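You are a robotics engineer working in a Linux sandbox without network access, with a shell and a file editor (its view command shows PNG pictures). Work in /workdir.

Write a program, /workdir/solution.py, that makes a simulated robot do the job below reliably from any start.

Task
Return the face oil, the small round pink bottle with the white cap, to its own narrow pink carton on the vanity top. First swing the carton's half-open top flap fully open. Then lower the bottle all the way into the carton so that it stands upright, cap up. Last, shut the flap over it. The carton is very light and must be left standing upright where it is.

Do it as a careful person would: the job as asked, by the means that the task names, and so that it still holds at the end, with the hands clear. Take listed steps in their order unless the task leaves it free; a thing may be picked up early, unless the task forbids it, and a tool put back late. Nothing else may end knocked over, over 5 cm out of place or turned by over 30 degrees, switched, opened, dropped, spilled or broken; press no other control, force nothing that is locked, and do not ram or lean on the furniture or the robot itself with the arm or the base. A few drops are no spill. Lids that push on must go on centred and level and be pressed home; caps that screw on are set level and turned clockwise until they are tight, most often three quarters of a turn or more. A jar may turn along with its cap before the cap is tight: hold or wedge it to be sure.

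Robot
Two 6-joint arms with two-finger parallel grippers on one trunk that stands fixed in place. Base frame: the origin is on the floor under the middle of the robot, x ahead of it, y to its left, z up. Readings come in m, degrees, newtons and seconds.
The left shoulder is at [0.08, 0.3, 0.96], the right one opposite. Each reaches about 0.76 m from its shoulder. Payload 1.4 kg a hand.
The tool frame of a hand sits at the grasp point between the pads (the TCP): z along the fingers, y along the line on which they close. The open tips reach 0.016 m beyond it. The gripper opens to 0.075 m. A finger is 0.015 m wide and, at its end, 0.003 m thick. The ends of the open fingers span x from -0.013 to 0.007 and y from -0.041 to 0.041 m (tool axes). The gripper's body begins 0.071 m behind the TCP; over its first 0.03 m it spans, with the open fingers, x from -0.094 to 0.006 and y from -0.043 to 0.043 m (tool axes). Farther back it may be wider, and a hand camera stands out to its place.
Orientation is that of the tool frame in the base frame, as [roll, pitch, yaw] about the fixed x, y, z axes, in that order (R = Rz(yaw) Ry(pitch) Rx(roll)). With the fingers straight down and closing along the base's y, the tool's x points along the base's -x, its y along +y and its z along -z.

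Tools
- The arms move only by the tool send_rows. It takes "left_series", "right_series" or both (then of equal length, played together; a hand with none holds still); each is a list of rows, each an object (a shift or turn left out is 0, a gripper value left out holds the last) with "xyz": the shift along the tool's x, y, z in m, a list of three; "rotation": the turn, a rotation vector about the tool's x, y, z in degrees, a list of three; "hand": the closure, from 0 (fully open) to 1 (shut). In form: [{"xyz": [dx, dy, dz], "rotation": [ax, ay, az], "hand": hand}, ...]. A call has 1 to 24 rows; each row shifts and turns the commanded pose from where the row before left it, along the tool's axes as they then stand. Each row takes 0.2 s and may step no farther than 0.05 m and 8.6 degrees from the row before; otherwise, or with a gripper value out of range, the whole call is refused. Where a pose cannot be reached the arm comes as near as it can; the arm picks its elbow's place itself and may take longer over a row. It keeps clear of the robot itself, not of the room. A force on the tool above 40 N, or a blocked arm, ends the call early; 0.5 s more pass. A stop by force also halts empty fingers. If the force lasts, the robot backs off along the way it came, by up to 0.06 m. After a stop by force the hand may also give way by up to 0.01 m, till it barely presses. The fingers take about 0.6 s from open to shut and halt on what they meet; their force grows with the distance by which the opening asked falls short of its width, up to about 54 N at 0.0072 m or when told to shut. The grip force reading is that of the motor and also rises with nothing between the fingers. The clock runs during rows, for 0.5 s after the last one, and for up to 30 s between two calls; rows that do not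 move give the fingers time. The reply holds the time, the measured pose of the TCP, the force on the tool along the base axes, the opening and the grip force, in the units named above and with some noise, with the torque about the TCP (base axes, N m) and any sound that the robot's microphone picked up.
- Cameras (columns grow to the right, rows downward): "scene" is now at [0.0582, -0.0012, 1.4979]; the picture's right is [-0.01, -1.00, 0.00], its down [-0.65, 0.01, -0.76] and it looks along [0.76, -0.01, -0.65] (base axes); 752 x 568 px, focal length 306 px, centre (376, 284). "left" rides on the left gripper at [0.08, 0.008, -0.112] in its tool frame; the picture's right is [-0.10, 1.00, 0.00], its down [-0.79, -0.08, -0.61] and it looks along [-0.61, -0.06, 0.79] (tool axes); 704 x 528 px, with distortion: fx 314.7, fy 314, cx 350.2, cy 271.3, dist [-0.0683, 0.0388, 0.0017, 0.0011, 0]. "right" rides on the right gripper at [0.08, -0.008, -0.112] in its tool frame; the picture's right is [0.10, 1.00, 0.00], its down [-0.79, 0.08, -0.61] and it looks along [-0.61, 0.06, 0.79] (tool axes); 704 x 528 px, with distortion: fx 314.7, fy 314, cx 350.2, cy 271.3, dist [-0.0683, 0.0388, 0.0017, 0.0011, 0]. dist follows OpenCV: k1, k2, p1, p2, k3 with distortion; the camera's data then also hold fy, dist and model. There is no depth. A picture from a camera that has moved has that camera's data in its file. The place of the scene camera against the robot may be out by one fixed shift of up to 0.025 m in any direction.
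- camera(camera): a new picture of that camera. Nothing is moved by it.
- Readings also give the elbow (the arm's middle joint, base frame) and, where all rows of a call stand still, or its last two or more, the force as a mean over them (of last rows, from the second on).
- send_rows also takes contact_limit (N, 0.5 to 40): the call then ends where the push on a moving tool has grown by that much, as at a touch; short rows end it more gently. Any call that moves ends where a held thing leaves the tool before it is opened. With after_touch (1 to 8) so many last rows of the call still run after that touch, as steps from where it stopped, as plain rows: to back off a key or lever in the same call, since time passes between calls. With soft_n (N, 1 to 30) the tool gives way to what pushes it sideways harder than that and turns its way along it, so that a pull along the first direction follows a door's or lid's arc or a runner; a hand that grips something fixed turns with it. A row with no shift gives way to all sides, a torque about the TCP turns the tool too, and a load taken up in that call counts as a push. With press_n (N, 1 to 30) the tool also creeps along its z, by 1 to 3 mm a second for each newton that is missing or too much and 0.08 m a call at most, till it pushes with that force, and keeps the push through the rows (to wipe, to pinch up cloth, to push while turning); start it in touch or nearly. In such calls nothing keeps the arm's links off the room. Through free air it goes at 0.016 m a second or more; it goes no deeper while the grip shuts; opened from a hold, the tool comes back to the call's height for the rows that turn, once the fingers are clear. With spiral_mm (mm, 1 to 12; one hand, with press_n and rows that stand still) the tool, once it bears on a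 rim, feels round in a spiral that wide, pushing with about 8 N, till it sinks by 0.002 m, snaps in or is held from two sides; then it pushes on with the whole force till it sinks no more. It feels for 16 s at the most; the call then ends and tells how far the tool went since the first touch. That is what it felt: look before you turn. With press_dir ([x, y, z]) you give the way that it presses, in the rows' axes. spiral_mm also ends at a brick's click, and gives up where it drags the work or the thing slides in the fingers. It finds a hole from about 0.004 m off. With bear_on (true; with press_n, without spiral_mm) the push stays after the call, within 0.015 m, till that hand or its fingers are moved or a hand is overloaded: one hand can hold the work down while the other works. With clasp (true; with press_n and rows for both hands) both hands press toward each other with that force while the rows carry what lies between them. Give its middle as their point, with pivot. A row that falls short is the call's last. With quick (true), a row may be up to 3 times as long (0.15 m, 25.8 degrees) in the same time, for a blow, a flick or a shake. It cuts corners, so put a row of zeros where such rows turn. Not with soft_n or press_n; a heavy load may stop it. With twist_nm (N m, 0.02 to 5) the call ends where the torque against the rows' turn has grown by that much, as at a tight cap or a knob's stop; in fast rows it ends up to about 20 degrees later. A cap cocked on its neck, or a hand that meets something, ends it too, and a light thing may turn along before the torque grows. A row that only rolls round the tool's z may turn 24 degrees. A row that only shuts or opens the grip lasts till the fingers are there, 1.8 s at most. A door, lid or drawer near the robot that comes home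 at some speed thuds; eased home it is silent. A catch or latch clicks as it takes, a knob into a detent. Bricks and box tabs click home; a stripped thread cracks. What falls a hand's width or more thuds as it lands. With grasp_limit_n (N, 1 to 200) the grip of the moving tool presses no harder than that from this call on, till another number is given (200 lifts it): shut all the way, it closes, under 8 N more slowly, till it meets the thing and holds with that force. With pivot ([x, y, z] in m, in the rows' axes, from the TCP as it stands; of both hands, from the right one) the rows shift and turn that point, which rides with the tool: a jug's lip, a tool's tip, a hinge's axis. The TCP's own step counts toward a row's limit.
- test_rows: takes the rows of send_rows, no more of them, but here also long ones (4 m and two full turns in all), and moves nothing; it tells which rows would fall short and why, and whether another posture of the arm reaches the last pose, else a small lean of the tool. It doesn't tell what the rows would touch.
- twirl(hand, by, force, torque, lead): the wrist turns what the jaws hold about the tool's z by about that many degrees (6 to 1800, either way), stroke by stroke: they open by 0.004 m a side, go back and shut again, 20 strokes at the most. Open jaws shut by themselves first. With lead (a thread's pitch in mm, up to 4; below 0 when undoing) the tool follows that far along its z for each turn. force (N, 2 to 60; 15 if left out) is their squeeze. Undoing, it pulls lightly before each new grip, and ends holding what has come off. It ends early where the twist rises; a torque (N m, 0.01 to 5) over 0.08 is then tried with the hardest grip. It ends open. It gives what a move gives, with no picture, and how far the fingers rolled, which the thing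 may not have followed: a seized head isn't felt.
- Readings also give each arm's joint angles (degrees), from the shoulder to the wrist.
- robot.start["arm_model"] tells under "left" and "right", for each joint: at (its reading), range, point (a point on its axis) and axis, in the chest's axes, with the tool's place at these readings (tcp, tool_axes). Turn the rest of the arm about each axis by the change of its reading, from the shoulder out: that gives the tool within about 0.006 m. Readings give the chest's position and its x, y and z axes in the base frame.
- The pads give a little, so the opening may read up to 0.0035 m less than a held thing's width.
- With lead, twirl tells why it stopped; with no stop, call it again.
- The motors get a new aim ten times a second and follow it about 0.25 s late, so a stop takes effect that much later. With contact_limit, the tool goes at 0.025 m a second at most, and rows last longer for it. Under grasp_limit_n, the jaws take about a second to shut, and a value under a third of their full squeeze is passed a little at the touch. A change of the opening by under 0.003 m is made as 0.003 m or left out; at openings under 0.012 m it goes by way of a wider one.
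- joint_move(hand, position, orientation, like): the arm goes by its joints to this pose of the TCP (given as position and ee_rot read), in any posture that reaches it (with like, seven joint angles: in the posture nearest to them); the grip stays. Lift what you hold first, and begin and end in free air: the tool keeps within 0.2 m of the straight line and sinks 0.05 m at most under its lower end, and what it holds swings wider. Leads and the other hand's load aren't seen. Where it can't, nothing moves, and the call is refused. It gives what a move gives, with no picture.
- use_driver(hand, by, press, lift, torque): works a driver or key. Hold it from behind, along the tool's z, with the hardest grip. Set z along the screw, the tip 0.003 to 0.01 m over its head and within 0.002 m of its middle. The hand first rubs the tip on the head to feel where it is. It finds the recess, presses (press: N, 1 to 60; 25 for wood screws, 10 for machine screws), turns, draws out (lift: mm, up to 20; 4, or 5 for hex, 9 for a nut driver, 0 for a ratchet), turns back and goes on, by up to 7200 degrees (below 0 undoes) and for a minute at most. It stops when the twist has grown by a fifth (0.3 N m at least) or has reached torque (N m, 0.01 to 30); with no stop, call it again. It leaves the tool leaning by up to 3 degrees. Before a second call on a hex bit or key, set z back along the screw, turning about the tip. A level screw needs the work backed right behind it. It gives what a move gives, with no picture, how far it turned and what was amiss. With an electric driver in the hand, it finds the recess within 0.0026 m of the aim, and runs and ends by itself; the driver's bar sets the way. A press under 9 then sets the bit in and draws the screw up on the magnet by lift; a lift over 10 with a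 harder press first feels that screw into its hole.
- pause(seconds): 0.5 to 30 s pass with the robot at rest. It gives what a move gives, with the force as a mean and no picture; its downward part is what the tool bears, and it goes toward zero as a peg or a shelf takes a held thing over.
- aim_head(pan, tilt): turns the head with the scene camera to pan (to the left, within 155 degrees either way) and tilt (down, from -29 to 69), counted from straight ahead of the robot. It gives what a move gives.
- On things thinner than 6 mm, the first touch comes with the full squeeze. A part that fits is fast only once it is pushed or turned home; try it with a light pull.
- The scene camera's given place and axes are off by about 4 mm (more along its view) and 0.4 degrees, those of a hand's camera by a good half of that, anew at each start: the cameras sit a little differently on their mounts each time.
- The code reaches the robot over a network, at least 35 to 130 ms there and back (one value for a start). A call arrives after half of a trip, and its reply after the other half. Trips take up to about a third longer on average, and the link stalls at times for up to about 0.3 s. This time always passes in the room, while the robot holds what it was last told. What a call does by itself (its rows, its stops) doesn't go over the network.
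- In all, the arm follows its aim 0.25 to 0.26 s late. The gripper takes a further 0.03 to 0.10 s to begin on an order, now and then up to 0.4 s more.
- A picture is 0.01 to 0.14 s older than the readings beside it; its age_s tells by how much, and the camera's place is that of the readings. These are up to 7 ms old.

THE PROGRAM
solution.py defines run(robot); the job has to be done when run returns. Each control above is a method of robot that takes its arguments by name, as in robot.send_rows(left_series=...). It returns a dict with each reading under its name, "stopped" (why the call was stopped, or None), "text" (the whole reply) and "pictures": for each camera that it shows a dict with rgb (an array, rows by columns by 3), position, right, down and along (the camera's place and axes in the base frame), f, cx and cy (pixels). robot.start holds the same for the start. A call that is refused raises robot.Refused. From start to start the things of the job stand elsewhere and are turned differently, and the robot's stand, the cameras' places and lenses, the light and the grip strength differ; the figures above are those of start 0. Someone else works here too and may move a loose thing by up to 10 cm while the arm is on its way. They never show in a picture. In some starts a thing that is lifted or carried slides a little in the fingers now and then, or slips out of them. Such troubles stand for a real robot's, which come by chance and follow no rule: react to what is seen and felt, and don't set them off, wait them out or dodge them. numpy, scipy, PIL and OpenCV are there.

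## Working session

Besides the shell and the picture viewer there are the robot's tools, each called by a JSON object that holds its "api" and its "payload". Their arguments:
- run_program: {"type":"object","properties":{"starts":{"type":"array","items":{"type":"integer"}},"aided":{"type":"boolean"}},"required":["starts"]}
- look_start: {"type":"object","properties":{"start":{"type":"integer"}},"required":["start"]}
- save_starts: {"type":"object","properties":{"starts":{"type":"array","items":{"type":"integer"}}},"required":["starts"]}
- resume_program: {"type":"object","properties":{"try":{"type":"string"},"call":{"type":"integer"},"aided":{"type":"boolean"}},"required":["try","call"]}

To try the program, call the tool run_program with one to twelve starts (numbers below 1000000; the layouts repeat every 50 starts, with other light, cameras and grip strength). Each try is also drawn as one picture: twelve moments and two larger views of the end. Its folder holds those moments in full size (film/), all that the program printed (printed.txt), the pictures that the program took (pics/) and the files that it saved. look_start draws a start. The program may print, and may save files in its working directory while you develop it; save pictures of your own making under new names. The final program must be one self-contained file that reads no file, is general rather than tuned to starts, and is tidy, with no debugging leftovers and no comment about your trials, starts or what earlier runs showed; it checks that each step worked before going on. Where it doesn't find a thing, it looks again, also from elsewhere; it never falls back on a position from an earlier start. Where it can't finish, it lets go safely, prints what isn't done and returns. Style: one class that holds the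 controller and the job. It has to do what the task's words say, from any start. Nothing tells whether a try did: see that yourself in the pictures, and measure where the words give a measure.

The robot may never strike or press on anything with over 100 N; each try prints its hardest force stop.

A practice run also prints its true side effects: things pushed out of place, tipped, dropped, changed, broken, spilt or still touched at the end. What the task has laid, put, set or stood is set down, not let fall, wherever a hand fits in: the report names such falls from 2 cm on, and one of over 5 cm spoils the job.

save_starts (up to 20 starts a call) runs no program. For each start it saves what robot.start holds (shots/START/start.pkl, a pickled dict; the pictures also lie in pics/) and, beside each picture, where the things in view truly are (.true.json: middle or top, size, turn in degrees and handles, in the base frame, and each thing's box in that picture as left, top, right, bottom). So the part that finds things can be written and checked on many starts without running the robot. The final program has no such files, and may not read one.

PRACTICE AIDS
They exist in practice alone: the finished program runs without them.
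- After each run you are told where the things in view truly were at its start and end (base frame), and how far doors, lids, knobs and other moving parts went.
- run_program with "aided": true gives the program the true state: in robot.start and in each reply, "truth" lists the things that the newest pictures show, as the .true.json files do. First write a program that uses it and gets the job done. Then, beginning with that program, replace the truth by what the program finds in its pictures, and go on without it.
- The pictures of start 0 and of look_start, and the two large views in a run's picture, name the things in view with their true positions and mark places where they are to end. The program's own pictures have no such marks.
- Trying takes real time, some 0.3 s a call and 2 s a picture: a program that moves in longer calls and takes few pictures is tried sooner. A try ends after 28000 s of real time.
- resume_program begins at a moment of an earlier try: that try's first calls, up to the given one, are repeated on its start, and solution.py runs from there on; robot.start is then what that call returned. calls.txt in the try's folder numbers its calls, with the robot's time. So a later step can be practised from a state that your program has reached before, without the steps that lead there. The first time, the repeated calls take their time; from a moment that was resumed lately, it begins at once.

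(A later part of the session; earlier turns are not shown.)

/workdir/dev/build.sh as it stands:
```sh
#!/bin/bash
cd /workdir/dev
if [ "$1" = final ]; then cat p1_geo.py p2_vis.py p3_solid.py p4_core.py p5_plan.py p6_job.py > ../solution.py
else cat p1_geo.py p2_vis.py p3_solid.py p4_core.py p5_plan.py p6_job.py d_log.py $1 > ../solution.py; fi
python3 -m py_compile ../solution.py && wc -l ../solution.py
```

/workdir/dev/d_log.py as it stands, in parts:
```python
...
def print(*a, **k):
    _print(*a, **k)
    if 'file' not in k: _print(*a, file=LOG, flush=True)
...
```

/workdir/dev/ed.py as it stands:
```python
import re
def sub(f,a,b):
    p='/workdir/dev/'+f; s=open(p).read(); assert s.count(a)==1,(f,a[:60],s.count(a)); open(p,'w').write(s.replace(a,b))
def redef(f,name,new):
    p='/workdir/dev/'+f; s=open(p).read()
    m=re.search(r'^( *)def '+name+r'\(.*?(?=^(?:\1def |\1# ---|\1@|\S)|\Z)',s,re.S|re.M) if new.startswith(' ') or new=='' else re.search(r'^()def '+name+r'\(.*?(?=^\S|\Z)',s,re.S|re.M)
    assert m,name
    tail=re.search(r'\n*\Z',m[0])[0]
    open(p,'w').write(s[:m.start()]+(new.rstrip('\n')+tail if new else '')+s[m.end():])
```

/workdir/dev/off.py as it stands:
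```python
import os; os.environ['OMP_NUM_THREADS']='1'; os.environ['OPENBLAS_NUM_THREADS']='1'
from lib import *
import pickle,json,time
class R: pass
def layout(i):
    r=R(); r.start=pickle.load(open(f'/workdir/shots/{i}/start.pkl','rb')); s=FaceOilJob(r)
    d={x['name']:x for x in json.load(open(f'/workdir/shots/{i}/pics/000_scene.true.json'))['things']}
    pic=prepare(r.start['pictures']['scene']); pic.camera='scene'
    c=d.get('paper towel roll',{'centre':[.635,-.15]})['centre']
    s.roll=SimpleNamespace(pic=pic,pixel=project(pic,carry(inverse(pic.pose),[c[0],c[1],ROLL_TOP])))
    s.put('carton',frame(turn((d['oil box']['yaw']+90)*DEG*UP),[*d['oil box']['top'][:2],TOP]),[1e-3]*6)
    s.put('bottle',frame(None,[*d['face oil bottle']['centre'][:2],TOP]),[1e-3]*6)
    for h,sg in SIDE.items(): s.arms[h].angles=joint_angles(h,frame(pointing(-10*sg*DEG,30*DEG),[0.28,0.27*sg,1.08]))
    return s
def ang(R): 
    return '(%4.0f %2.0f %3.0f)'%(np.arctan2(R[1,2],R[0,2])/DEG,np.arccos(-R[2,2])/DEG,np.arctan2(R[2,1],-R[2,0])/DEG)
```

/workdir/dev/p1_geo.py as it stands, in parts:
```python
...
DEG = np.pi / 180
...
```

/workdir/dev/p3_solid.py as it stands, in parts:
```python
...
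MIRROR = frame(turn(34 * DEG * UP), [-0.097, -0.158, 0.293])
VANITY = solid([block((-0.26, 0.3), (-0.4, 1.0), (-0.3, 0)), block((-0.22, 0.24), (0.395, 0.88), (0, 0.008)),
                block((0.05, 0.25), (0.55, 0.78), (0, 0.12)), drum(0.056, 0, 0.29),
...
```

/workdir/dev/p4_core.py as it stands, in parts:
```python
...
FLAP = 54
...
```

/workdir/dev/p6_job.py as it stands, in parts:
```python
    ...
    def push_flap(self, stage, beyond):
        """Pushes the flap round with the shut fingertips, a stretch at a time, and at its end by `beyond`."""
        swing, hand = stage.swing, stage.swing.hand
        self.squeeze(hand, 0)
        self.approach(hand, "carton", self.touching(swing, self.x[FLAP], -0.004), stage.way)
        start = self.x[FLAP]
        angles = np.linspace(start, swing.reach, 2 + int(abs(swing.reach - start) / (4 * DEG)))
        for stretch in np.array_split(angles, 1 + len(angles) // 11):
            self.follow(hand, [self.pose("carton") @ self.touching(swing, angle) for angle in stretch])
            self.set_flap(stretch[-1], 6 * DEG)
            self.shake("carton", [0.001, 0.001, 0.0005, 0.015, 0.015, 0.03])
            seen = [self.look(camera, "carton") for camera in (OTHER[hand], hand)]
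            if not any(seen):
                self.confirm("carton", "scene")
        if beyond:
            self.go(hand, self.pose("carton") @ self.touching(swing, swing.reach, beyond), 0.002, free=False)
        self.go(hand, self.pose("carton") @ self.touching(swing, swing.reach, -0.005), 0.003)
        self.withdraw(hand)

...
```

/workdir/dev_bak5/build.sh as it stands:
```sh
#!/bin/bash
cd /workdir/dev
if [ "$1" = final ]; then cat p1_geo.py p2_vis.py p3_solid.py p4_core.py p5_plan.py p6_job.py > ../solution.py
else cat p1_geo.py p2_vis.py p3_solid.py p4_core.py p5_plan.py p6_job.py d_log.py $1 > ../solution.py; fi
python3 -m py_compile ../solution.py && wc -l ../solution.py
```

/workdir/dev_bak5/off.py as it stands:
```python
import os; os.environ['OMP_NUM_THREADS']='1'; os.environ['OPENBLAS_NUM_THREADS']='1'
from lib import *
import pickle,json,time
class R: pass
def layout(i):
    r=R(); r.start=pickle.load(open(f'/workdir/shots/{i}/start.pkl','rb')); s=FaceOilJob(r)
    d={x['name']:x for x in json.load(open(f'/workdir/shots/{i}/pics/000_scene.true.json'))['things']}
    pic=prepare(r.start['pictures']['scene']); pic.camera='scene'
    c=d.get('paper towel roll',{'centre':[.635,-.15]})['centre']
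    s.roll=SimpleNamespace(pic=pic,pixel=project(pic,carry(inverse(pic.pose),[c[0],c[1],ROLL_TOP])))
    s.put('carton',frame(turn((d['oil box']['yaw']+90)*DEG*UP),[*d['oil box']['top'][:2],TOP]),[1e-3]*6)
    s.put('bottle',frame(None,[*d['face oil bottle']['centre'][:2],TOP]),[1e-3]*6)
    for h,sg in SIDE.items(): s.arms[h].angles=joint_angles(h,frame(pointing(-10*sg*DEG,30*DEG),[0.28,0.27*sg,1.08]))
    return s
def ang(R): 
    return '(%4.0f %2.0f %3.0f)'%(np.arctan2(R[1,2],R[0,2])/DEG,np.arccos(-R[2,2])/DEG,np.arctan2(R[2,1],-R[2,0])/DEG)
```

```bash
cd /workdir/dev; ls ../runs/029_start104/pics | sed -n 1,400p | grep png | sed -n 40,46p; python3 ov2.py 029_start104:42:b 029_start104:43:b 029_start104:56:b; cat ov2.py | head -40
```

```text
130_left.png
131_right.png
132_scene.png
133_scene.png
134_left.png
136_left.png
138_right.png
# ov2.py run:n ... : crops around the things with the model's edges as thought before the fit
import sys,subprocess,glob,importlib
from off import *
def loadrun(run):
    L=pickle.load(open(f'/workdir/runs/{run}/log.pkl','rb'))
    fs=[f for f in sorted(glob.glob(f'/workdir/runs/{run}/pics/*.png')) if not f.split('/')[-1].startswith('000')]
    return L,fs
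def state(run,n,cache={}):
    if run not in cache: cache[run]=loadrun(run)
    L,fs=cache[run]
    e=[k for k in L if k['n']==n][0]; s=FaceOilJob.__new__(FaceOilJob)
    s.x,s.spread,s.base,s.carrier,s.reading=e['x'].copy(),e['spread'].astype(float),dict(e['base']),e['carrier'],e['reading']
    s.spread=(s.spread+s.spread.T)/2+1e-12*np.eye(len(s.x))
    s.arms={h:SimpleNamespace(**a) for h,a in e['arms'].items()}
    for a in s.arms.values(): a.seat_checks=9
    d=json.load(open(fs[n-1][:-4]+'.json')); d=d.get('camera',d) if isinstance(d.get('camera'),dict) else d
    d['rgb']=cv2.imread(fs[n-1])[...,::-1]
    s.robot=SimpleNamespace(camera=lambda camera:{'pictures':{camera:d}})
    return s,s.picture(e['camera']),e
def tile(s,pic,size=380,what='carton'):
    im=np.ascontiguousarray(pic.rgb[...,::-1].clip(0,255).astype(np.uint8)); parts=s.parts_in(pic,s.x)
    E=thing_edges(pic,parts,list(parts),3); c=project(pic,carry(parts[what],[[0,0,-.02],[0,0,.16]])); w=max(np.linalg.norm(c[1]-c[0])*1.35,120); m=c.mean(0); k=size/w
    M=np.float32([[k,0,size/2-k*m[0]],[0,k,size/2-k*m[1]]]); im=cv2.warpAffine(im,M,(size,size))
    for p in E.pixels: cv2.circle(im,tuple(((p-m)*k+size/2).round().astype(int)),1,(0,255,0),-1)
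    return np.ascontiguousarray(im if pic.camera=='scene' else im[::-1,::-1])
def sheet(t,cols=4):
    while len(t)%cols: t.append(t[0]*0)
    cv2.imwrite('/workdir/m.png',np.vstack([np.hstack(t[i:i+cols]) for i in range(0,len(t),cols)]))
if __name__=='__main__':
    t=[]
    for a in sys.argv[1:]:
        run,n,*w=a.split(':'); s,pic,e=state(run,int(n)); im=tile(s,pic,what='bottle' if w else 'carton'); cv2.putText(im,a,(4,14),0,.5,(0,255,255),1); t.append(im)
    sheet(t)
```

View /workdir/m.png

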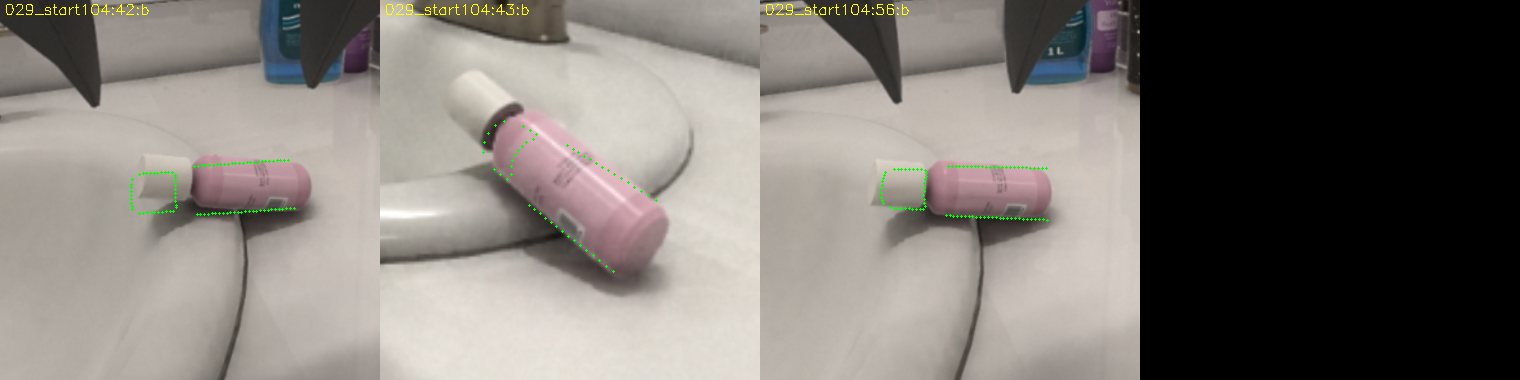

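```bash
cd /workdir/dev; for s in 102 106; do echo == $s; python3 v.py 029_start$s 0 1000 | grep -n -B6 -A5 SOUND | cut -c1-170 | tail -42; done
```

```text
== 102
== 106
205-c200 #80 R c c.74/129 f.63/21 su .4 fl 123/128 box+3-12 -1° @567,-74,49 t0
206-c201 #81 L c c.96/153 f.84/35 su 1.4 fl 129/128 box+2-12 -1° @567,-74,49 t0
207-c203 #82 R c c.80/129 f.95/22 su .2 fl 78/79 box+2-12 -1° @567,-74,49 t0
208-c204 #83 L c c.98/169 f.53/54 su .7 fl 78/79 box+2-12 -1° @567,-74,49 t0
209-c206 #84 R c c.87/117 f.92/28 su .4 fl 39/39 box+3-12 -1° @567,-74,49 t0
210-c207 #85 L c c.78/248 f.75/47 su 1.2 fl 39/39 box+3-12 -1° @567,-74,49 t0
211:c208 SOUND heard: thud
212-c209 #86 R c c.97/113 f.99/22 su .5 fl -0/-0 box+3-12 -1° @567,-74,49 t0
213-c210 #87 L c c.94/249 f.93/22 su 1.1 fl -0/-0 box+3-12 -2° @567,-74,49 t0
214-c211 go L [ .5433 -0.0745 .9961] miss [-0.2 . 3.2] F [-2.8, 1.6, .0]
215-c212 go L [ .5433 -0.0745 1.0041] miss [-1. -1.1 -2.3] F [-1.4, .9, -3.0]
216-c213 go L [ .533 -0.0656 1.0395] miss [-0.6 -0.6 -1.2] F [1.0, -0.8, -2.4]
```

```bash
cd /workdir/dev; for s in 102 106; do echo == $s; grep -n -B7 -A8 'cap#.*True' ../runs/029_start$s/say.txt | cut -c1-260 | sed 's/.*| T/T/' ; done; python3 - <<'EOF'
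import pickle
for s in (102,106):
    L=pickle.load(open(f'/workdir/runs/029_start{s}/log.pkl','rb'))
    print(s,[ (e['n'],e['truth'].get('face oil cap',{}).get('centre',[0,0,0])[2],e['truth'].get('face oil bottle',{}).get('centre',[0,0,0])[2]) for e in L[-26:]])
EOF
```

```text
== 102
T flap 160.0 box [0.531, 0.041] 34.0 tilt 0 bot [0.53, 0.042, 0.95] 1
T flap 160.0 box [0.531, 0.041] 34.0 tilt 0 bot [0.53, 0.042, 0.95] 1
160-299.0 c157    go right [0.5115 0.0447 1.0067] miss [-1.   0.1 -0.6] F [-0.7, 0.6, 1.5]
161-300.9 c158    go right [0.5115 0.0447 1.0027] miss [ 0.6 -1.   1.1] F [0.8, 1.3, 0.9]
162-301.7 c159    squeeze right 0.0278 0.0275 0.0
163-305.3 c160    go right [0.5037 0.0447 1.0341] miss [1.9 0.8 5.1] F [0.0, -0.5, -2.9]
164-305.3 c160    route right 1 [ 0.403 -0.033  1.051] (37 50 0) doubt 0.0022
165:309.0 c162    cap#65 True
166-309.0 c162  >> shut_flap
167-309.0 c162   PLAN flap c1.4 0 c0.8  push left(-90 84 -40)
168-309.0 c162   route left 1 [0.409 0.131 1.051] (-41 50 0) doubt 0.0008
169-315.0 c163   route right 1 [ 0.453 -0.021  1.047] (49 50 0) doubt 0.0017
T flap 160.0 box [0.531, 0.041] 34.0 tilt 0 bot [0.534, 0.04, 0.924] 0
171-317.7 c165   >> push_flap
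172-323.4 c166    squeeze left 0 0.0002 0.0
173-323.4 c166    route left 1 [0.528 0.131 0.989] (-55 84 -40) doubt 0.0017
== 106
T flap 160.0 box [0.566, -0.074] 49.0 tilt 0 bot [0.566, -0.074, 0.95] 0
T flap 160.0 box [0.566, -0.074] 49.0 tilt 0 bot [0.566, -0.074, 0.95] 0
184-325.2 c181    go right [ 0.5611 -0.0867  1.0054] miss [-0.8 -0.2 -0.2] F [0.7, 0.9, 0.4]
185-326.9 c182    go right [ 0.5611 -0.0867  1.0014] miss [-0.5  0.5  1.1] F [-1.2, 0.7, 1.5]
186-327.9 c183    squeeze right 0.0278 0.0283 0.1
187-331.5 c184    go right [ 0.552  -0.0864  1.0333] miss [1.9 1.3 5.8] F [3.3, 1.6, -1.2]
188-331.5 c184    route right 1 [ 0.435 -0.133  1.051] (23 50 0) doubt 0.0022
189:334.6 c186    cap#74 True
190-334.6 c186  >> shut_flap
191-334.6 c186   PLAN flap c1.4 0 c0.8  push left(-94 84 -40)
192-334.6 c186   route left 1 [0.47  0.016 1.051] (-49 50 0) doubt 0.0010
193-341.7 c187   route right 1 [ 0.509 -0.138  1.062] (47 40 0) doubt 0.0016
T flap 160.0 box [0.566, -0.074] 49.0 tilt 0 bot [0.567, -0.073, 0.924] 0
195-345.1 c189   >> push_flap
196-348.8 c190    squeeze left 0 0.0 39.6
197-348.8 c190    route left 1 [0.562 0.006 0.991] (-46 84 -40) doubt 0.0017
102 [(56, 1.082, 1.033), (57, 1.075, 1.026), (58, 1.075, 1.026), (59, 1.048, 0.999), (60, 1.048, 0.999), (61, 1.019, 0.97), (62, 1.019, 0.97), (63, 0.999, 0.95), (64, 0.999, 0.95), (65, 0.973, 0.924), (66, 0.973, 0.924), (67, 0.973, 0.924), (68, 0.973, 0.924), (69, 0.973, 0.924), (70, 0.973, 0.924), (71, 0.973, 0.924), (72, 0.973, 0.924), (73, 0.973, 0.924), (74, 0.973, 0.924), (75, 0.973, 0.924), (76, 0.973, 0.924), (77, 0.973, 0.924), (78, 0.973, 0.924), (79, 0.973, 0.924), (80, 0.973, 0.924), (81, 0.973, 0.924)]
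106 [(65, 1.083, 1.035), (66, 1.071, 1.022), (67, 1.071, 1.022), (68, 1.047, 0.998), (69, 1.047, 0.998), (70, 1.019, 0.97), (71, 1.019, 0.97), (72, 0.999, 0.95), (73, 0.999, 0.95), (74, 0.973, 0.924), (75, 0.973, 0.924), (76, 0.973, 0.924), (77, 0.973, 0.924), (78, 0.973, 0.924), (79, 0.973, 0.924), (80, 0.973, 0.924), (81, 0.973, 0.924), (82, 0.973, 0.924), (83, 0.973, 0.924), (84, 0.973, 0.924), (85, 0.973, 0.924), (86, 0.973, 0.924), (87, 0.973, 0.924), (88, 0.973, 0.924), (89, 0.973, 0.924), (90, 0.973, 0.924)]
```

```bash
cd /workdir/dev; cat > e13.py <<'EOF'
from ed import *
sub('p6_job.py', '''        start = self.x[FLAP]
        angles = np.linspace(start, swing.reach, 2 + int(abs(swing.reach - start) / (4 * DEG)))
        for stretch in np.array_split(angles, 1 + len(angles) // 11):
''', '''        whole = abs(swing.reach - self.x[FLAP])
        short = [whole] + [left for left in np.r_[160:8:-4, 8:-1:-1] * DEG if left < whole]
        for stretch in np.array_split(swing.reach - swing.sign * np.array(short), 1 + int(whole / (40 * DEG))):
''')
sub('p6_job.py', '''"""Pushes the flap round with the shut fingertips, a stretch at a time, and at its end by `beyond`."""''',
 '''"""Pushes the flap round with the shut fingertips, a stretch at a time, easing it to its end and `beyond`."""''')
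sub('p3_solid.py', '(0.395, 0.88), (0, 0.008))', '(0.395, 0.88), (0, 0.012))')
EOF
python3 e13.py; ./build.sh
```

```text
1776 ../solution.py
```

{"api": "run_program", "payload": {"starts": [109,110,111,113,114,115,116,117], "aided": true}}

```text
start 109: the program ran to its end; ended at 287 s after 175 calls; force stops 0; side effects: none; picture: runs/030_start109/film.png
truly, at the start (base frame, m): face oil box flap middle [0.631, 0.158, 1.009], turned to 45.0 degrees (shut 0.0, open 160.0); face oil bottle middle [0.529, 0.088, 0.922], turned -116.0 degrees; oil box top [0.631, 0.154, 0.882], turned -5.0 degrees; mirror cord middle [0.441, -0.367, 0.887]; mirror light knob middle [0.509, -0.265, 0.918], turned to 0.0 degrees (shut 0.0, open 90.0); makeup mirror middle [0.538, -0.308, 1.03], turned -146.0 degrees; tissue box middle [0.466, -0.48, 0.936], turned -90.0 degrees; right vanity drawer middle [0.572, -0.283, 0.752], slid to 0.0 (shut 0.0, open 0.36); face oil cap middle [0.529, 0.088, 0.971], turned -117.0 degrees; catnip tube middle [0.6, -0.453, 0.938], turned -120.0 degrees; face oil box middle [0.631, 0.154, 0.936], turned -5.0 degrees; rose mist bottle middle [0.664, -0.292, 0.933], turned -125.0 degrees; makeup mirror head middle [0.538, -0.308, 1.173], turned to 37.0 degrees (shut -20.0, open 200.0); rose mist cap middle [0.664, -0.292, 0.992], turned -125.0 degrees; micellar water bottle middle [0.65, -0.455, 0.94], turned -120.0 degrees; paper towel roll middle [0.635, -0.15, 1.021], turned 110.0 degrees
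truly, at the end (base frame, m): face oil box flap middle [0.631, 0.151, 0.991], turned to -0.0 degrees (shut 0.0, open 160.0); oil box top [0.631, 0.154, 0.882], turned -5.0 degrees; mirror cord middle [0.442, -0.367, 0.887]; makeup mirror head middle [0.538, -0.309, 1.173], turned to 37.1 degrees (shut -20.0, open 200.0); mirror light knob middle [0.509, -0.266, 0.918], turned to 0.0 degrees (shut 0.0, open 90.0); makeup mirror middle [0.538, -0.309, 1.03], turned -146.0 degrees; tissue box middle [0.466, -0.48, 0.936], turned -90.0 degrees; catnip cap middle [0.6, -0.453, 0.994], turned -120.0 degrees; paper towel roll middle [0.635, -0.15, 1.021], turned 110.0 degrees; cat toy pack middle [0.556, -0.488, 0.964], turned -98.0 degrees; face oil box middle [0.631, 0.154, 0.936], turned -5.0 degrees; mirror plug middle [0.592, -0.401, 0.888], turned -108.0 degrees; catnip tube middle [0.6, -0.453, 0.938], turned -120.0 degrees; rose mist cap middle [0.664, -0.292, 0.992], turned -125.0 degrees; rose mist bottle middle [0.664, -0.292, 0.933], turned -125.0 degrees; micellar water cap middle [0.65, -0.455, 1.0], turned -120.0 degrees
truly, parts that move: face oil box flap turns from 0 (shut) to 160 (open) degrees: 45 at the start, -0 to 160 on the way, -0 at the end; mirror light knob turns from 0 (shut) to 90 (open) degrees: 0 at the start, 0 to 0 on the way, 0 at the end; right vanity drawer slides from 0 (shut) to 360 (open) mm: 0 at the start, 0 to 0 on the way, 0 at the end; makeup mirror head turns from -20 (shut) to 200 (open) degrees: 37 at the start, 37 to 37.1 on the way, 37.1 at the end; eye wash box flap turns from 0 (shut) to 160 (open) degrees: -0 at the start, -0 to -0 on the way, -0 at the end; pink lotion spray button slides from 0 (shut) to 5 (open)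 mm: -0 at the start, -0 to -0 on the way, -0 at the end; black body mist spray button slides from 0 (shut) to 5 (open) mm: -0 at the start, -0 to -0 on the way, -0 at the end; hair mist spray button slides from 0 (shut) to 5 (open) mm: -0 at the start, -0 to -0 on the way, -0 at the end
Done.

start 110: the program ran to its end; ended at 373 s after 199 calls; force stops 0; side effects: none; picture: runs/030_start110/film.png
truly, at the start (base frame, m): face oil box flap middle [0.617, 0.106, 1.009], turned to 45.0 degrees (shut 0.0, open 160.0); face oil bottle middle [0.459, 0.094, 0.922], turned -94.0 degrees; oil box top [0.619, 0.109, 0.882], turned 151.0 degrees; mirror cord middle [0.441, -0.367, 0.887]; mirror light knob middle [0.509, -0.265, 0.918], turned to 0.0 degrees (shut 0.0, open 90.0); makeup mirror middle [0.538, -0.308, 1.03], turned -146.0 degrees; tissue box middle [0.466, -0.48, 0.936], turned -90.0 degrees; face oil cap middle [0.459, 0.094, 0.971], turned -94.0 degrees; right vanity drawer middle [0.572, -0.283, 0.752], slid to 0.0 (shut 0.0, open 0.36); cat toy pack middle [0.556, -0.488, 0.964], turned -98.0 degrees; catnip tube middle [0.6, -0.453, 0.938], turned -120.0 degrees; rose mist bottle middle [0.664, -0.292, 0.933], turned -125.0 degrees; makeup mirror head middle [0.538, -0.308, 1.173], turned to 37.0 degrees (shut -20.0, open 200.0); face oil box middle [0.619, 0.109, 0.936], turned 151.0 degrees; night light switch middle [0.384, -0.511, 1.178], slid to 0.0 (shut 0.0, open 0.01); micellar water bottle middle [0.65, -0.455, 0.94], turned -120.0 degrees
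truly, at the end (base frame, m): face oil box flap middle [0.62, 0.113, 0.991], turned to -0.0 degrees (shut 0.0, open 160.0); oil box top [0.619, 0.111, 0.882], turned 151.0 degrees; mirror cord middle [0.442, -0.367, 0.887]; makeup mirror head middle [0.538, -0.31, 1.173], turned to 37.0 degrees (shut -20.0, open 200.0); mirror light knob middle [0.508, -0.267, 0.918], turned to 0.0 degrees (shut 0.0, open 90.0); night light switch middle [0.384, -0.511, 1.178], slid to 0.0 (shut 0.0, open 0.01); makeup mirror middle [0.538, -0.31, 1.03], turned -145.0 degrees; night light middle [0.379, -0.532, 1.218], turned 180.0 degrees; tissue box middle [0.466, -0.48, 0.936], turned -90.0 degrees; paper towel roll middle [0.635, -0.15, 1.021], turned 110.0 degrees; catnip cap middle [0.6, -0.453, 0.994], turned -120.0 degrees; mirror plug middle [0.592, -0.401, 0.888], turned -108.0 degrees; cat toy pack middle [0.556, -0.488, 0.964], turned -98.0 degrees; rose mist cap middle [0.664, -0.292, 0.992], turned -125.0 degrees; catnip tube middle [0.6, -0.453, 0.938], turned -120.0 degrees; face oil box middle [0.619, 0.111, 0.936], turned 151.0 degrees
truly, parts that move: face oil box flap turns from 0 (shut) to 160 (open) degrees: 45 at the start, -0 to 160 on the way, -0 at the end; mirror light knob turns from 0 (shut) to 90 (open) degrees: 0 at the start, 0 to 0 on the way, 0 at the end; right vanity drawer slides from 0 (shut) to 360 (open) mm: 0 at the start, 0 to 0 on the way, 0 at the end; makeup mirror head turns from -20 (shut) to 200 (open) degrees: 37 at the start, 37 to 37 on the way, 37 at the end; night light switch slides from 0 (shut) to 10 (open) mm: 0 at the start, 0 to 0 on the way, 0 at the end; pink lotion spray button slides from 0 (shut) to 5 (open) mm: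 -0 at the start, -0 to -0 on the way, -0 at the end; black body mist spray button slides from 0 (shut) to 5 (open) mm: -0 at the start, -0 to -0 on the way, -0 at the end; hair mist spray button slides from 0 (shut) to 5 (open) mm: -0 at the start, -0 to -0 on the way, -0 at the end
Done.

start 111: the program ran to its end; ended at 275 s after 158 calls; force stops 0; side effects: none; picture: runs/030_start111/film.png
truly, at the start (base frame, m): face oil box flap middle [0.612, 0.059, 1.009], turned to 45.0 degrees (shut 0.0, open 160.0); face oil bottle middle [0.448, 0.213, 0.922], turned -133.0 degrees; oil box top [0.609, 0.057, 0.882], turned -55.0 degrees; mirror cord middle [0.441, -0.367, 0.887]; face oil cap middle [0.448, 0.213, 0.971], turned -134.0 degrees; mirror light knob middle [0.509, -0.265, 0.918], turned to 0.0 degrees (shut 0.0, open 90.0); makeup mirror middle [0.538, -0.308, 1.03], turned -146.0 degrees; tissue box middle [0.466, -0.48, 0.936], turned -90.0 degrees; right vanity drawer middle [0.572, -0.283, 0.752], slid to 0.0 (shut 0.0, open 0.36); cat toy pack middle [0.556, -0.488, 0.964], turned -98.0 degrees; catnip tube middle [0.6, -0.453, 0.938], turned -120.0 degrees; rose mist bottle middle [0.664, -0.292, 0.933], turned -125.0 degrees; makeup mirror head middle [0.538, -0.308, 1.173], turned to 37.0 degrees (shut -20.0, open 200.0); rose mist cap middle [0.664, -0.292, 0.992], turned -125.0 degrees; micellar water bottle middle [0.65, -0.455, 0.94], turned -120.0 degrees; paper towel roll middle [0.635, -0.15, 1.021], turned 110.0 degrees
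truly, at the end (base frame, m): face oil box flap middle [0.611, 0.048, 0.991], turned to -0.0 degrees (shut 0.0, open 160.0); oil box top [0.613, 0.05, 0.882], turned -49.0 degrees; mirror cord middle [0.442, -0.367, 0.887]; makeup mirror head middle [0.538, -0.309, 1.173], turned to 37.0 degrees (shut -20.0, open 200.0); mirror light knob middle [0.509, -0.266, 0.918], turned to 0.0 degrees (shut 0.0, open 90.0); makeup mirror middle [0.538, -0.309, 1.03], turned -146.0 degrees; night light middle [0.379, -0.532, 1.218], turned 180.0 degrees; tissue box middle [0.466, -0.48, 0.936], turned -90.0 degrees; catnip cap middle [0.6, -0.453, 0.994], turned -120.0 degrees; paper towel roll middle [0.635, -0.15, 1.021], turned 110.0 degrees; cat toy pack middle [0.556, -0.488, 0.964], turned -98.0 degrees; mirror plug middle [0.592, -0.401, 0.888], turned -108.0 degrees; rose mist cap middle [0.664, -0.292, 0.992], turned -125.0 degrees; catnip tube middle [0.6, -0.453, 0.938], turned -120.0 degrees; rose mist bottle middle [0.664, -0.292, 0.933], turned -125.0 degrees; micellar water cap middle [0.65, -0.455, 1.0], turned -120.0 degrees
truly, parts that move: face oil box flap turns from 0 (shut) to 160 (open) degrees: 45 at the start, -0 to 160 on the way, -0 at the end; mirror light knob turns from 0 (shut) to 90 (open) degrees: 0 at the start, 0 to 0 on the way, 0 at the end; right vanity drawer slides from 0 (shut) to 360 (open) mm: 0 at the start, 0 to 0 on the way, 0 at the end; makeup mirror head turns from -20 (shut) to 200 (open) degrees: 37 at the start, 37 to 37 on the way, 37 at the end; eye wash box flap turns from 0 (shut) to 160 (open) degrees: -0 at the start, -0 to -0 on the way, -0 at the end; pink lotion spray button slides from 0 (shut) to 5 (open) mm: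 -0 at the start, -0 to -0 on the way, -0 at the end; black body mist spray button slides from 0 (shut) to 5 (open) mm: -0 at the start, -0 to -0 on the way, -0 at the end; hair mist spray button slides from 0 (shut) to 5 (open) mm: -0 at the start, -0 to -0 on the way, -0 at the end
Done.

start 113: the program ran to its end; ended at 584 s after 161 calls; force stops 0; side effects: none; picture: runs/030_start113/film.png
truly, at the start (base frame, m): face oil box flap middle [0.578, 0.018, 1.009], turned to 45.0 degrees (shut 0.0, open 160.0); face oil bottle middle [0.575, -0.063, 0.922], turned -10.0 degrees; oil box top [0.581, 0.015, 0.882], turned 49.0 degrees; mirror light knob middle [0.459, -0.465, 0.918], turned to 0.0 degrees (shut 0.0, open 90.0); makeup mirror middle [0.488, -0.508, 1.03], turned -146.0 degrees; mirror cord middle [0.391, -0.567, 0.887]; right vanity drawer middle [0.522, -0.483, 0.752], slid to 0.0 (shut 0.0, open 0.36); paper towel roll middle [0.585, -0.35, 1.021], turned 110.0 degrees; pink lotion bottle middle [0.638, -0.264, 0.937], turned -96.0 degrees; pink lotion cap middle [0.638, -0.264, 0.998], turned -96.0 degrees; pink lotion spray button middle [0.638, -0.264, 1.006], slid to -0.0 (shut 0.0, open 0.005); rose mist bottle middle [0.614, -0.492, 0.933], turned -125.0 degrees; face oil cap middle [0.575, -0.063, 0.971], turned -11.0 degrees; rose mist cap middle [0.614, -0.492, 0.992], turned -125.0 degrees; eye wash box middle [0.656, -0.458, 0.936], turned -95.0 degrees; face oil box middle [0.581, 0.015, 0.936], turned 49.0 degrees
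truly, at the end (base frame, m): face oil box flap middle [0.578, 0.018, 1.009], turned to 45.0 degrees (shut 0.0, open 160.0); face oil bottle middle [0.575, -0.063, 0.922], turned -10.0 degrees; oil box top [0.581, 0.015, 0.882], turned 49.0 degrees; mirror light knob middle [0.459, -0.465, 0.918], turned to 0.0 degrees (shut 0.0, open 90.0); paper towel roll middle [0.585, -0.35, 1.021], turned 110.0 degrees; makeup mirror head middle [0.488, -0.508, 1.173], turned to 37.0 degrees (shut -20.0, open 200.0); makeup mirror middle [0.488, -0.508, 1.03], turned -146.0 degrees; mirror cord middle [0.391, -0.567, 0.887]; pink lotion spray button middle [0.638, -0.264, 1.006], slid to -0.0 (shut 0.0, open 0.005); pink lotion cap middle [0.638, -0.264, 0.998], turned -96.0 degrees; face oil cap middle [0.575, -0.063, 0.971], turned -11.0 degrees; pink lotion bottle middle [0.638, -0.264, 0.937], turned -96.0 degrees; face oil box middle [0.581, 0.015, 0.936], turned 49.0 degrees; rose mist cap middle [0.614, -0.492, 0.992], turned -125.0 degrees; black body mist cap middle [0.693, -0.21, 1.062], turned -102.0 degrees; black body mist spray button middle [0.693, -0.21, 1.068], slid to -0.0 (shut 0.0, open 0.005)
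truly, parts that move: face oil box flap turns from 0 (shut) to 160 (open) degrees: 45 at the start, 45 to 45 on the way, 45 at the end; mirror light knob turns from 0 (shut) to 90 (open) degrees: 0 at the start, 0 to 0 on the way, 0 at the end; right vanity drawer slides from 0 (shut) to 360 (open) mm: 0 at the start, 0 to 0 on the way, 0 at the end; pink lotion spray button slides from 0 (shut) to 5 (open) mm: -0 at the start, -0 to -0 on the way, -0 at the end; eye wash box flap turns from 0 (shut) to 160 (open) degrees: -0 at the start, -0 to -0 on the way, -0 at the end; makeup mirror head turns from -20 (shut) to 200 (open) degrees: 37 at the start, 37 to 37 on the way, 37 at the end; black body mist spray button slides from 0 (shut) to 5 (open) mm: -0 at the start, -0 to -0 on the way, -0 at the end; cold tap lever turns from 0 (shut) to 75 (open) degrees: 0 at the start, 0 to 0 on the way, 0 at the end
While opening the flap: the hands can't get at the flap.
While opening the flap: the hands can't get at the flap.
While opening the flap: the hands can't get at the flap.
While opening the flap: the hands can't get at the flap.
While opening the flap: the hands can't get at the flap.
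While opening the flap: the hands can't get at the flap.
While opening the flap: the hands can't get at the flap.
While opening the flap: the hands can't get at the flap.
Not done: opening the flap, lowering the bottle into the carton, shutting the flap.

start 114: the program ran to its end; ended at 289 s after 156 calls; force stops 0; side effects: none; picture: runs/030_start114/film.png
truly, at the start (base frame, m): face oil box flap middle [0.529, 0.093, 1.009], turned to 45.0 degrees (shut 0.0, open 160.0); face oil bottle middle [0.444, -0.014, 0.922], turned 52.0 degrees; oil box top [0.525, 0.092, 0.882], turned -76.0 degrees; mirror cord middle [0.391, -0.467, 0.887]; makeup mirror middle [0.488, -0.408, 1.03], turned -146.0 degrees; right vanity drawer middle [0.522, -0.383, 0.752], slid to 0.0 (shut 0.0, open 0.36); tissue box middle [0.416, -0.58, 0.936], turned -90.0 degrees; face oil box middle [0.525, 0.092, 0.936], turned -76.0 degrees; mirror plug middle [0.542, -0.501, 0.888], turned -108.0 degrees; paper towel roll middle [0.585, -0.25, 1.021], turned 110.0 degrees; rose mist bottle middle [0.614, -0.392, 0.933], turned -125.0 degrees; face oil cap middle [0.444, -0.014, 0.971], turned 51.0 degrees; rose mist cap middle [0.614, -0.392, 0.992], turned -125.0 degrees; cat toy pack middle [0.506, -0.588, 0.964], turned -98.0 degrees; catnip tube middle [0.55, -0.553, 0.938], turned -120.0 degrees; eye wash box middle [0.656, -0.358, 0.936], turned -95.0 degrees
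truly, at the end (base frame, m): face oil box flap middle [0.523, 0.091, 0.991], turned to -0.0 degrees (shut 0.0, open 160.0); oil box top [0.526, 0.092, 0.882], turned -76.0 degrees; mirror light knob middle [0.459, -0.365, 0.918], turned to 0.0 degrees (shut 0.0, open 90.0); makeup mirror head middle [0.488, -0.408, 1.173], turned to 37.0 degrees (shut -20.0, open 200.0); makeup mirror middle [0.488, -0.408, 1.03], turned -146.0 degrees; mirror cord middle [0.391, -0.467, 0.887]; paper towel roll middle [0.585, -0.25, 1.021], turned 110.0 degrees; face oil box middle [0.526, 0.092, 0.936], turned -76.0 degrees; rose mist cap middle [0.614, -0.392, 0.992], turned -125.0 degrees; tissue box middle [0.416, -0.58, 0.936], turned -90.0 degrees; pink lotion spray button middle [0.638, -0.164, 1.006], slid to -0.0 (shut 0.0, open 0.005); pink lotion cap middle [0.638, -0.164, 0.998], turned -96.0 degrees; rose mist bottle middle [0.614, -0.392, 0.933], turned -125.0 degrees; eye wash box flap middle [0.653, -0.358, 0.991], turned to -0.0 degrees (shut 0.0, open 160.0); mirror plug middle [0.542, -0.501, 0.888], turned -108.0 degrees; pink lotion bottle middle [0.638, -0.164, 0.937], turned -96.0 degrees
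truly, parts that move: face oil box flap turns from 0 (shut) to 160 (open) degrees: 45 at the start, -0 to 160 on the way, -0 at the end; right vanity drawer slides from 0 (shut) to 360 (open) mm: 0 at the start, 0 to 0 on the way, 0 at the end; makeup mirror head turns from -20 (shut) to 200 (open) degrees: 37 at the start, 37 to 37 on the way, 37 at the end; eye wash box flap turns from 0 (shut) to 160 (open) degrees: -0 at the start, -0 to -0 on the way, -0 at the end; pink lotion spray button slides from 0 (shut) to 5 (open) mm: -0 at the start, -0 to -0 on the way, -0 at the end; mirror light knob turns from 0 (shut) to 90 (open) degrees: 0 at the start, 0 to 0 on the way, 0 at the end; black body mist spray button slides from 0 (shut) to 5 (open) mm: -0 at the start, -0 to -0 on the way, -0 at the end; cold tap lever turns from 0 (shut) to 75 (open) degrees: 0 at the start, 0 to 0 on the way, 0 at the end
Done.

start 115: the program ran to its end; ended at 286 s after 162 calls; force stops 0; side effects: none; picture: runs/030_start115/film.png
truly, at the start (base frame, m): face oil box flap middle [0.641, -0.033, 1.009], turned to 45.0 degrees (shut 0.0, open 160.0); face oil bottle middle [0.533, 0.041, 0.922], turned 41.0 degrees; oil box top [0.637, -0.034, 0.882], turned -67.0 degrees; mirror cord middle [0.441, -0.417, 0.887]; mirror light knob middle [0.509, -0.315, 0.918], turned to 0.0 degrees (shut 0.0, open 90.0); makeup mirror middle [0.538, -0.358, 1.03], turned -146.0 degrees; tissue box middle [0.466, -0.53, 0.936], turned -90.0 degrees; right vanity drawer middle [0.572, -0.333, 0.752], slid to 0.0 (shut 0.0, open 0.36); mirror plug middle [0.592, -0.451, 0.888], turned -108.0 degrees; cat toy pack middle [0.556, -0.538, 0.964], turned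 -98.0 degrees; face oil cap middle [0.533, 0.041, 0.971], turned 40.0 degrees; catnip tube middle [0.6, -0.503, 0.938], turned -120.0 degrees; rose mist bottle middle [0.664, -0.342, 0.933], turned -125.0 degrees; paper towel roll middle [0.635, -0.2, 1.021], turned 110.0 degrees; makeup mirror head middle [0.538, -0.358, 1.173], turned to 37.0 degrees (shut -20.0, open 200.0); rose mist cap middle [0.664, -0.342, 0.992], turned -125.0 degrees
truly, at the end (base frame, m): face oil box flap middle [0.637, -0.038, 0.991], turned to -0.0 degrees (shut 0.0, open 160.0); oil box top [0.64, -0.036, 0.882], turned -67.0 degrees; mirror light knob middle [0.509, -0.315, 0.918], turned to 0.0 degrees (shut 0.0, open 90.0); makeup mirror head middle [0.538, -0.358, 1.173], turned to 37.0 degrees (shut -20.0, open 200.0); mirror cord middle [0.441, -0.417, 0.887]; makeup mirror middle [0.538, -0.358, 1.03], turned -146.0 degrees; night light switch middle [0.384, -0.561, 1.178], slid to 0.0 (shut 0.0, open 0.01); tissue box middle [0.466, -0.53, 0.936], turned -90.0 degrees; night light middle [0.379, -0.582, 1.218], turned 180.0 degrees; paper towel roll middle [0.635, -0.2, 1.021], turned 110.0 degrees; rose mist cap middle [0.664, -0.342, 0.992], turned -125.0 degrees; catnip cap middle [0.6, -0.503, 0.994], turned -120.0 degrees; mirror plug middle [0.592, -0.451, 0.888], turned -108.0 degrees; cat toy pack middle [0.556, -0.538, 0.964], turned -98.0 degrees; catnip tube middle [0.6, -0.503, 0.938], turned -120.0 degrees; rose mist bottle middle [0.664, -0.342, 0.933], turned -125.0 degrees
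truly, parts that move: face oil box flap turns from 0 (shut) to 160 (open) degrees: 45 at the start, -0 to 160 on the way, -0 at the end; mirror light knob turns from 0 (shut) to 90 (open) degrees: 0 at the start, 0 to 0 on the way, 0 at the end; right vanity drawer slides from 0 (shut) to 360 (open) mm: 0 at the start, 0 to 0 on the way, 0 at the end; makeup mirror head turns from -20 (shut) to 200 (open) degrees: 37 at the start, 37 to 37 on the way, 37 at the end; eye wash box flap turns from 0 (shut) to 160 (open) degrees: -0 at the start, -0 to -0 on the way, -0 at the end; pink lotion spray button slides from 0 (shut) to 5 (open) mm: -0 at the start, -0 to -0 on the way, -0 at the end; black body mist spray button slides from 0 (shut) to 5 (open) mm: -0 at the start, -0 to -0 on the way, -0 at the end; hair mist spray button slides from 0 (shut) to 5 (open) mm: -0 at the start, -0 to -0 on the way, -0 at the end
Done.

start 116: the program ran to its end; ended at 332 s after 183 calls; force stops 0; side effects: none; picture: runs/030_start116/film.png
truly, at the start (base frame, m): face oil box flap middle [0.592, 0.137, 1.009], turned to 45.0 degrees (shut 0.0, open 160.0); face oil bottle middle [0.522, 0.03, 0.922], turned -84.0 degrees; oil box top [0.589, 0.135, 0.882], turned -66.0 degrees; mirror cord middle [0.441, -0.417, 0.887]; mirror light knob middle [0.509, -0.315, 0.918], turned to 0.0 degrees (shut 0.0, open 90.0); makeup mirror middle [0.538, -0.358, 1.03], turned -146.0 degrees; tissue box middle [0.466, -0.53, 0.936], turned -90.0 degrees; right vanity drawer middle [0.572, -0.333, 0.752], slid to 0.0 (shut 0.0, open 0.36); mirror plug middle [0.592, -0.451, 0.888], turned -108.0 degrees; face oil box middle [0.589, 0.135, 0.936], turned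 -66.0 degrees; cat toy pack middle [0.556, -0.538, 0.964], turned -98.0 degrees; face oil cap middle [0.522, 0.03, 0.971], turned -84.0 degrees; catnip tube middle [0.6, -0.503, 0.938], turned -120.0 degrees; rose mist bottle middle [0.664, -0.342, 0.933], turned -125.0 degrees; paper towel roll middle [0.635, -0.2, 1.021], turned 110.0 degrees; makeup mirror head middle [0.538, -0.358, 1.173], turned to 37.0 degrees (shut -20.0, open 200.0)
truly, at the end (base frame, m): face oil box flap middle [0.586, 0.133, 0.991], turned to -0.0 degrees (shut 0.0, open 160.0); oil box top [0.589, 0.135, 0.882], turned -65.0 degrees; mirror light knob middle [0.509, -0.315, 0.918], turned to 0.0 degrees (shut 0.0, open 90.0); makeup mirror head middle [0.538, -0.358, 1.173], turned to 37.0 degrees (shut -20.0, open 200.0); mirror cord middle [0.441, -0.417, 0.887]; makeup mirror middle [0.538, -0.358, 1.03], turned -146.0 degrees; tissue box middle [0.466, -0.53, 0.936], turned -90.0 degrees; night light middle [0.379, -0.582, 1.218], turned 180.0 degrees; face oil box middle [0.589, 0.135, 0.936], turned -65.0 degrees; paper towel roll middle [0.635, -0.2, 1.021], turned 110.0 degrees; rose mist cap middle [0.664, -0.342, 0.992], turned -125.0 degrees; catnip cap middle [0.6, -0.503, 0.994], turned -120.0 degrees; mirror plug middle [0.592, -0.451, 0.888], turned -108.0 degrees; cat toy pack middle [0.556, -0.538, 0.964], turned -98.0 degrees; catnip tube middle [0.6, -0.503, 0.938], turned -120.0 degrees; rose mist bottle middle [0.664, -0.342, 0.933], turned -125.0 degrees
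truly, parts that move: face oil box flap turns from 0 (shut) to 160 (open) degrees: 45 at the start, -0 to 160 on the way, -0 at the end; mirror light knob turns from 0 (shut) to 90 (open) degrees: 0 at the start, 0 to 0 on the way, 0 at the end; right vanity drawer slides from 0 (shut) to 360 (open) mm: 0 at the start, 0 to 0 on the way, 0 at the end; makeup mirror head turns from -20 (shut) to 200 (open) degrees: 37 at the start, 37 to 37 on the way, 37 at the end; night light switch slides from 0 (shut) to 10 (open) mm: 0 at the start, 0 to 0 on the way, 0 at the end; pink lotion spray button slides from 0 (shut) to 5 (open) mm: -0 at the start, -0 to -0 on the way, -0 at the end; black body mist spray button slides from 0 (shut) to 5 (open) mm: -0 at the start, -0 to -0 on the way, -0 at the end; cold tap lever turns from 0 (shut) to 75 (open) degrees: 0 at the start, 0 to 0 on the way, 0 at the end
While lowering the bottle into the carton: the carton isn't where it was.
Done.

start 117: the program ran to its end; ended at 376 s after 193 calls; force stops 0; side effects: none; picture: runs/030_start117/film.png
truly, at the start (base frame, m): face oil box flap middle [0.481, -0.124, 1.009], turned to 45.0 degrees (shut 0.0, open 160.0); face oil bottle middle [0.43, 0.044, 0.922], turned -20.0 degrees; oil box top [0.485, -0.123, 0.882], turned 105.0 degrees; mirror cord middle [0.391, -0.467, 0.887]; makeup mirror middle [0.488, -0.408, 1.03], turned -146.0 degrees; face oil box middle [0.485, -0.123, 0.936], turned 105.0 degrees; right vanity drawer middle [0.522, -0.383, 0.752], slid to 0.0 (shut 0.0, open 0.36); cold tap lever middle [0.752, 0.336, 0.949], turned to 0.0 degrees (shut 0.0, open 75.0); face oil cap middle [0.43, 0.044, 0.971], turned -20.0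 degrees; tissue box middle [0.416, -0.58, 0.936], turned -90.0 degrees; hot tap lever middle [0.752, 0.456, 0.949], turned to 0.0 degrees (shut 0.0, open 75.0); mirror plug middle [0.542, -0.501, 0.888], turned -108.0 degrees; paper towel roll middle [0.585, -0.25, 1.021], turned 110.0 degrees; rose mist bottle middle [0.614, -0.392, 0.933], turned -125.0 degrees; rose mist cap middle [0.614, -0.392, 0.992], turned -125.0 degrees; cat toy pack middle [0.506, -0.588, 0.964], turned -98.0 degrees
truly, at the end (base frame, m): face oil box flap middle [0.489, -0.122, 0.991], turned to -0.0 degrees (shut 0.0, open 160.0); oil box top [0.486, -0.123, 0.882], turned 105.0 degrees; mirror light knob middle [0.459, -0.365, 0.918], turned to 0.0 degrees (shut 0.0, open 90.0); makeup mirror head middle [0.488, -0.408, 1.173], turned to 37.0 degrees (shut -20.0, open 200.0); face oil box middle [0.486, -0.123, 0.936], turned 105.0 degrees; makeup mirror middle [0.488, -0.408, 1.03], turned -146.0 degrees; mirror cord middle [0.391, -0.467, 0.887]; paper towel roll middle [0.585, -0.25, 1.021], turned 110.0 degrees; rose mist cap middle [0.614, -0.392, 0.992], turned -125.0 degrees; tissue box middle [0.416, -0.58, 0.936], turned -90.0 degrees; pink lotion spray button middle [0.638, -0.164, 1.006], slid to -0.0 (shut 0.0, open 0.005); pink lotion cap middle [0.638, -0.164, 0.998], turned -96.0 degrees; rose mist bottle middle [0.614, -0.392, 0.933], turned -125.0 degrees; eye wash box flap middle [0.653, -0.358, 0.991], turned to -0.0 degrees (shut 0.0, open 160.0); night light middle [0.329, -0.632, 1.218], turned 180.0 degrees; pink lotion bottle middle [0.638, -0.164, 0.937], turned -96.0 degrees
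truly, parts that move: face oil box flap turns from 0 (shut) to 160 (open) degrees: 45 at the start, -0 to 160 on the way, -0 at the end; right vanity drawer slides from 0 (shut) to 360 (open) mm: 0 at the start, 0 to 0 on the way, 0 at the end; cold tap lever turns from 0 (shut) to 75 (open) degrees: 0 at the start, 0 to 0 on the way, 0 at the end; hot tap lever turns from 0 (shut) to 75 (open) degrees: 0 at the start, 0 to 0 on the way, 0 at the end; makeup mirror head turns from -20 (shut) to 200 (open) degrees: 37 at the start, 37 to 37 on the way, 37 at the end; eye wash box flap turns from 0 (shut) to 160 (open) degrees: -0 at the start, -0 to -0 on the way, -0 at the end; pink lotion spray button slides from 0 (shut) to 5 (open) mm: -0 at the start, -0 to -0 on the way, -0 at the end; black body mist spray button slides from 0 (shut) to 5 (open) mm: -0 at the start, -0 to -0 on the way, -0 at the end
Done.
```

```bash
cd /workdir/dev; python3 - <<'EOF'
import pickle
for s in (109,110,111):
    L=pickle.load(open(f'/workdir/runs/030_start{s}/log.pkl','rb')); last=None; out=[]
    for e in L:
        m=e['truth'].get('makeup mirror'); 
        if m:
            v=(m['centre'],m.get('yaw'))
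            if v!=last: out.append((e['n'],e['reading']['time'],v)); last=v
    print(s,out)
EOF
python3 v.py 030_start113 0 24 | cut -c1-200; python3 v.py 030_start116 0 1000 ' go ,squeeze' | grep -B12 -A3 'While' | cut -c1-200
```

```text
109 [(1, 14.0, ([0.538, -0.309, 1.03], -146.0))]
110 [(1, 14.3, ([0.538, -0.31, 1.03], -145.0))]
111 [(1, 13.8, ([0.538, -0.309, 1.03], -146.0))]
c0 >> get_ready
c1 go L [0.3094 .2984 .97 ] miss [ 1.1 -0.3 2. ] F [2.7, -0.3, -1.4]
c4 go R [ .3034 -0.3021 .97 ] miss [ .2 -0.2 1.4] F [-0.1, -0.6, -1.2]
c9 search#2 c fl 44/45 box-23-5 -0° @581,15,139 t0
c9 find#2 scene c fl 44/45 box-23-5 -0° @581,15,139 t0
c10 search#3 b fl 44/45 box-24-5 -0° @581,15,139 t0 bot-23-6+0 z0 t0/0
c10 find#3 scene b fl 44/45 box-24-5 -0° @581,15,139 t0 bot-23-6+0 z0 t0/0
c10 route L 1 [0.407 .088 1.062] (-30 50 0) doubt .0142
c12 find#4 L c fl 45/45 box-15-4 -0° @581,15,139 t0 bot-14-5+0 z0 t0/0
c12 route R 1 [ .419 -0.071 1.062] (32 50 0) doubt .0119
c14 find#5 R c fl 45/45 box-6+0 +1° @581,15,139 t0 bot-6+0+1 z0 t0/0
c14 route L 1 [0.488 .054 1.047] (-29 50 0) doubt .0025
c15 route R 1 [ .443 -0.056 1.033] (31 62 0) doubt .0025
c19 read_flap#8 True {'carton': 144, 'flap': 34} fl 46/45 box-5+6 +1° @581,15,139 t0 bot-3+5+0 z0 t0/0
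c19 >> find_bottle
c19 route L 1 [0.489 .02 1.04 ] (-47 50 0) doubt .0009
c21 find#9 L b fl 46/45 box-5+6 +1° @581,15,139 t0 bot-4+6+1 z0 t0/0
c21 >> open_flap
c21 PLAN flap cinf 
c21 PLAN flap cinf 
c21 PLAN flap cinf 
c21 PLAN flap cinf 
While opening the flap: the hands can't get at the flap.
c21 >> recover
c22 squeeze L .075 .0749 .0
c23 squeeze R .075 .0749 .1
c24 go L [0.5078 .0532 1.0403] miss [ .6 .6 -0.3] F [-8.8, 3.6, -4.7]
c24 route L 1 [0.28 .27 1.08] (-10 30 0) doubt .0015
c87 route R 1 [0.515 .058 1.051] (52 62 0) doubt .0018
c89 #33 R c b.81/28 c.87/153 f.87/39 su .9 fl 161/160 box-0+4 +1° @589,135,24 t0 bot-0+4-1 z130 t1/1
c90 #34 L b b.71/120 c.45/38 f.92/49 su .8* fl 161/160 box-0+4 +1° @589,135,24 t0 bot-4+7-1 z130 t4/1
c91 #35 R c b.37/30 c.84/153 f.86/39 su .4 fl 161/160 box-0+4 +1° @589,135,24 t0 bot-4+7-1 z130 t4/1
c93 #36 L b b.71/120 f.94/46 su .5 fl 161/160 box-0+4 +1° @589,135,24 t0 bot-3+6-1 z126 t0/2
c94 #37 R c b.18/30 c.89/150 f.86/27 su 1.2 fl 161/160 box-0+4 +1° @589,135,24 t0 bot-3+6-1 z126 t0/2
c96 #38 L b b.75/119 c.24/16 f.92/54 su .7 fl 161/160 box-0+4 +1° @589,135,24 t0 bot-4+7+0 z116 t1/2
c97 #39 R c b.34/35 c.92/140 f.75/26 su .8 fl 161/160 box-0+4 +1° @589,135,24 t0 bot-4+7+0 z116 t1/2
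c99 #40 L b b.74/118 c.30/23 f.90/58 su .4 fl 161/160 box-0+4 +1° @589,135,24 t0 bot-4+6-0 z114 t0/2
c100 #41 R c b.06/36 c.92/137 f.75/25 su .6 fl 161/160 box-0+4 +1° @589,135,24 t0 bot-4+6-0 z114 t0/2
c102 #42 L b b.72/119 c.32/39 f.63/62 su 1.0 fl 161/160 box-0+4 +1° @589,135,24 t2 bot-4+7-1 z107 t1/3
c103 #43 R carton False b.38/48 c.29/137 f.37/21 su 6.1* fl 161/160 box-0+4 +1° @589,135,24 t2 bot-4+7-1 z107 t1/3
While lowering the bottle into the carton: the carton isn't where it was.
c103 >> recover
c105 route L 1 [0.28 .27 1.08] (-10 30 0) doubt .0016
c106 route R 1 [ .28 -0.27 1.08] (10 30 0) doubt .0007
```

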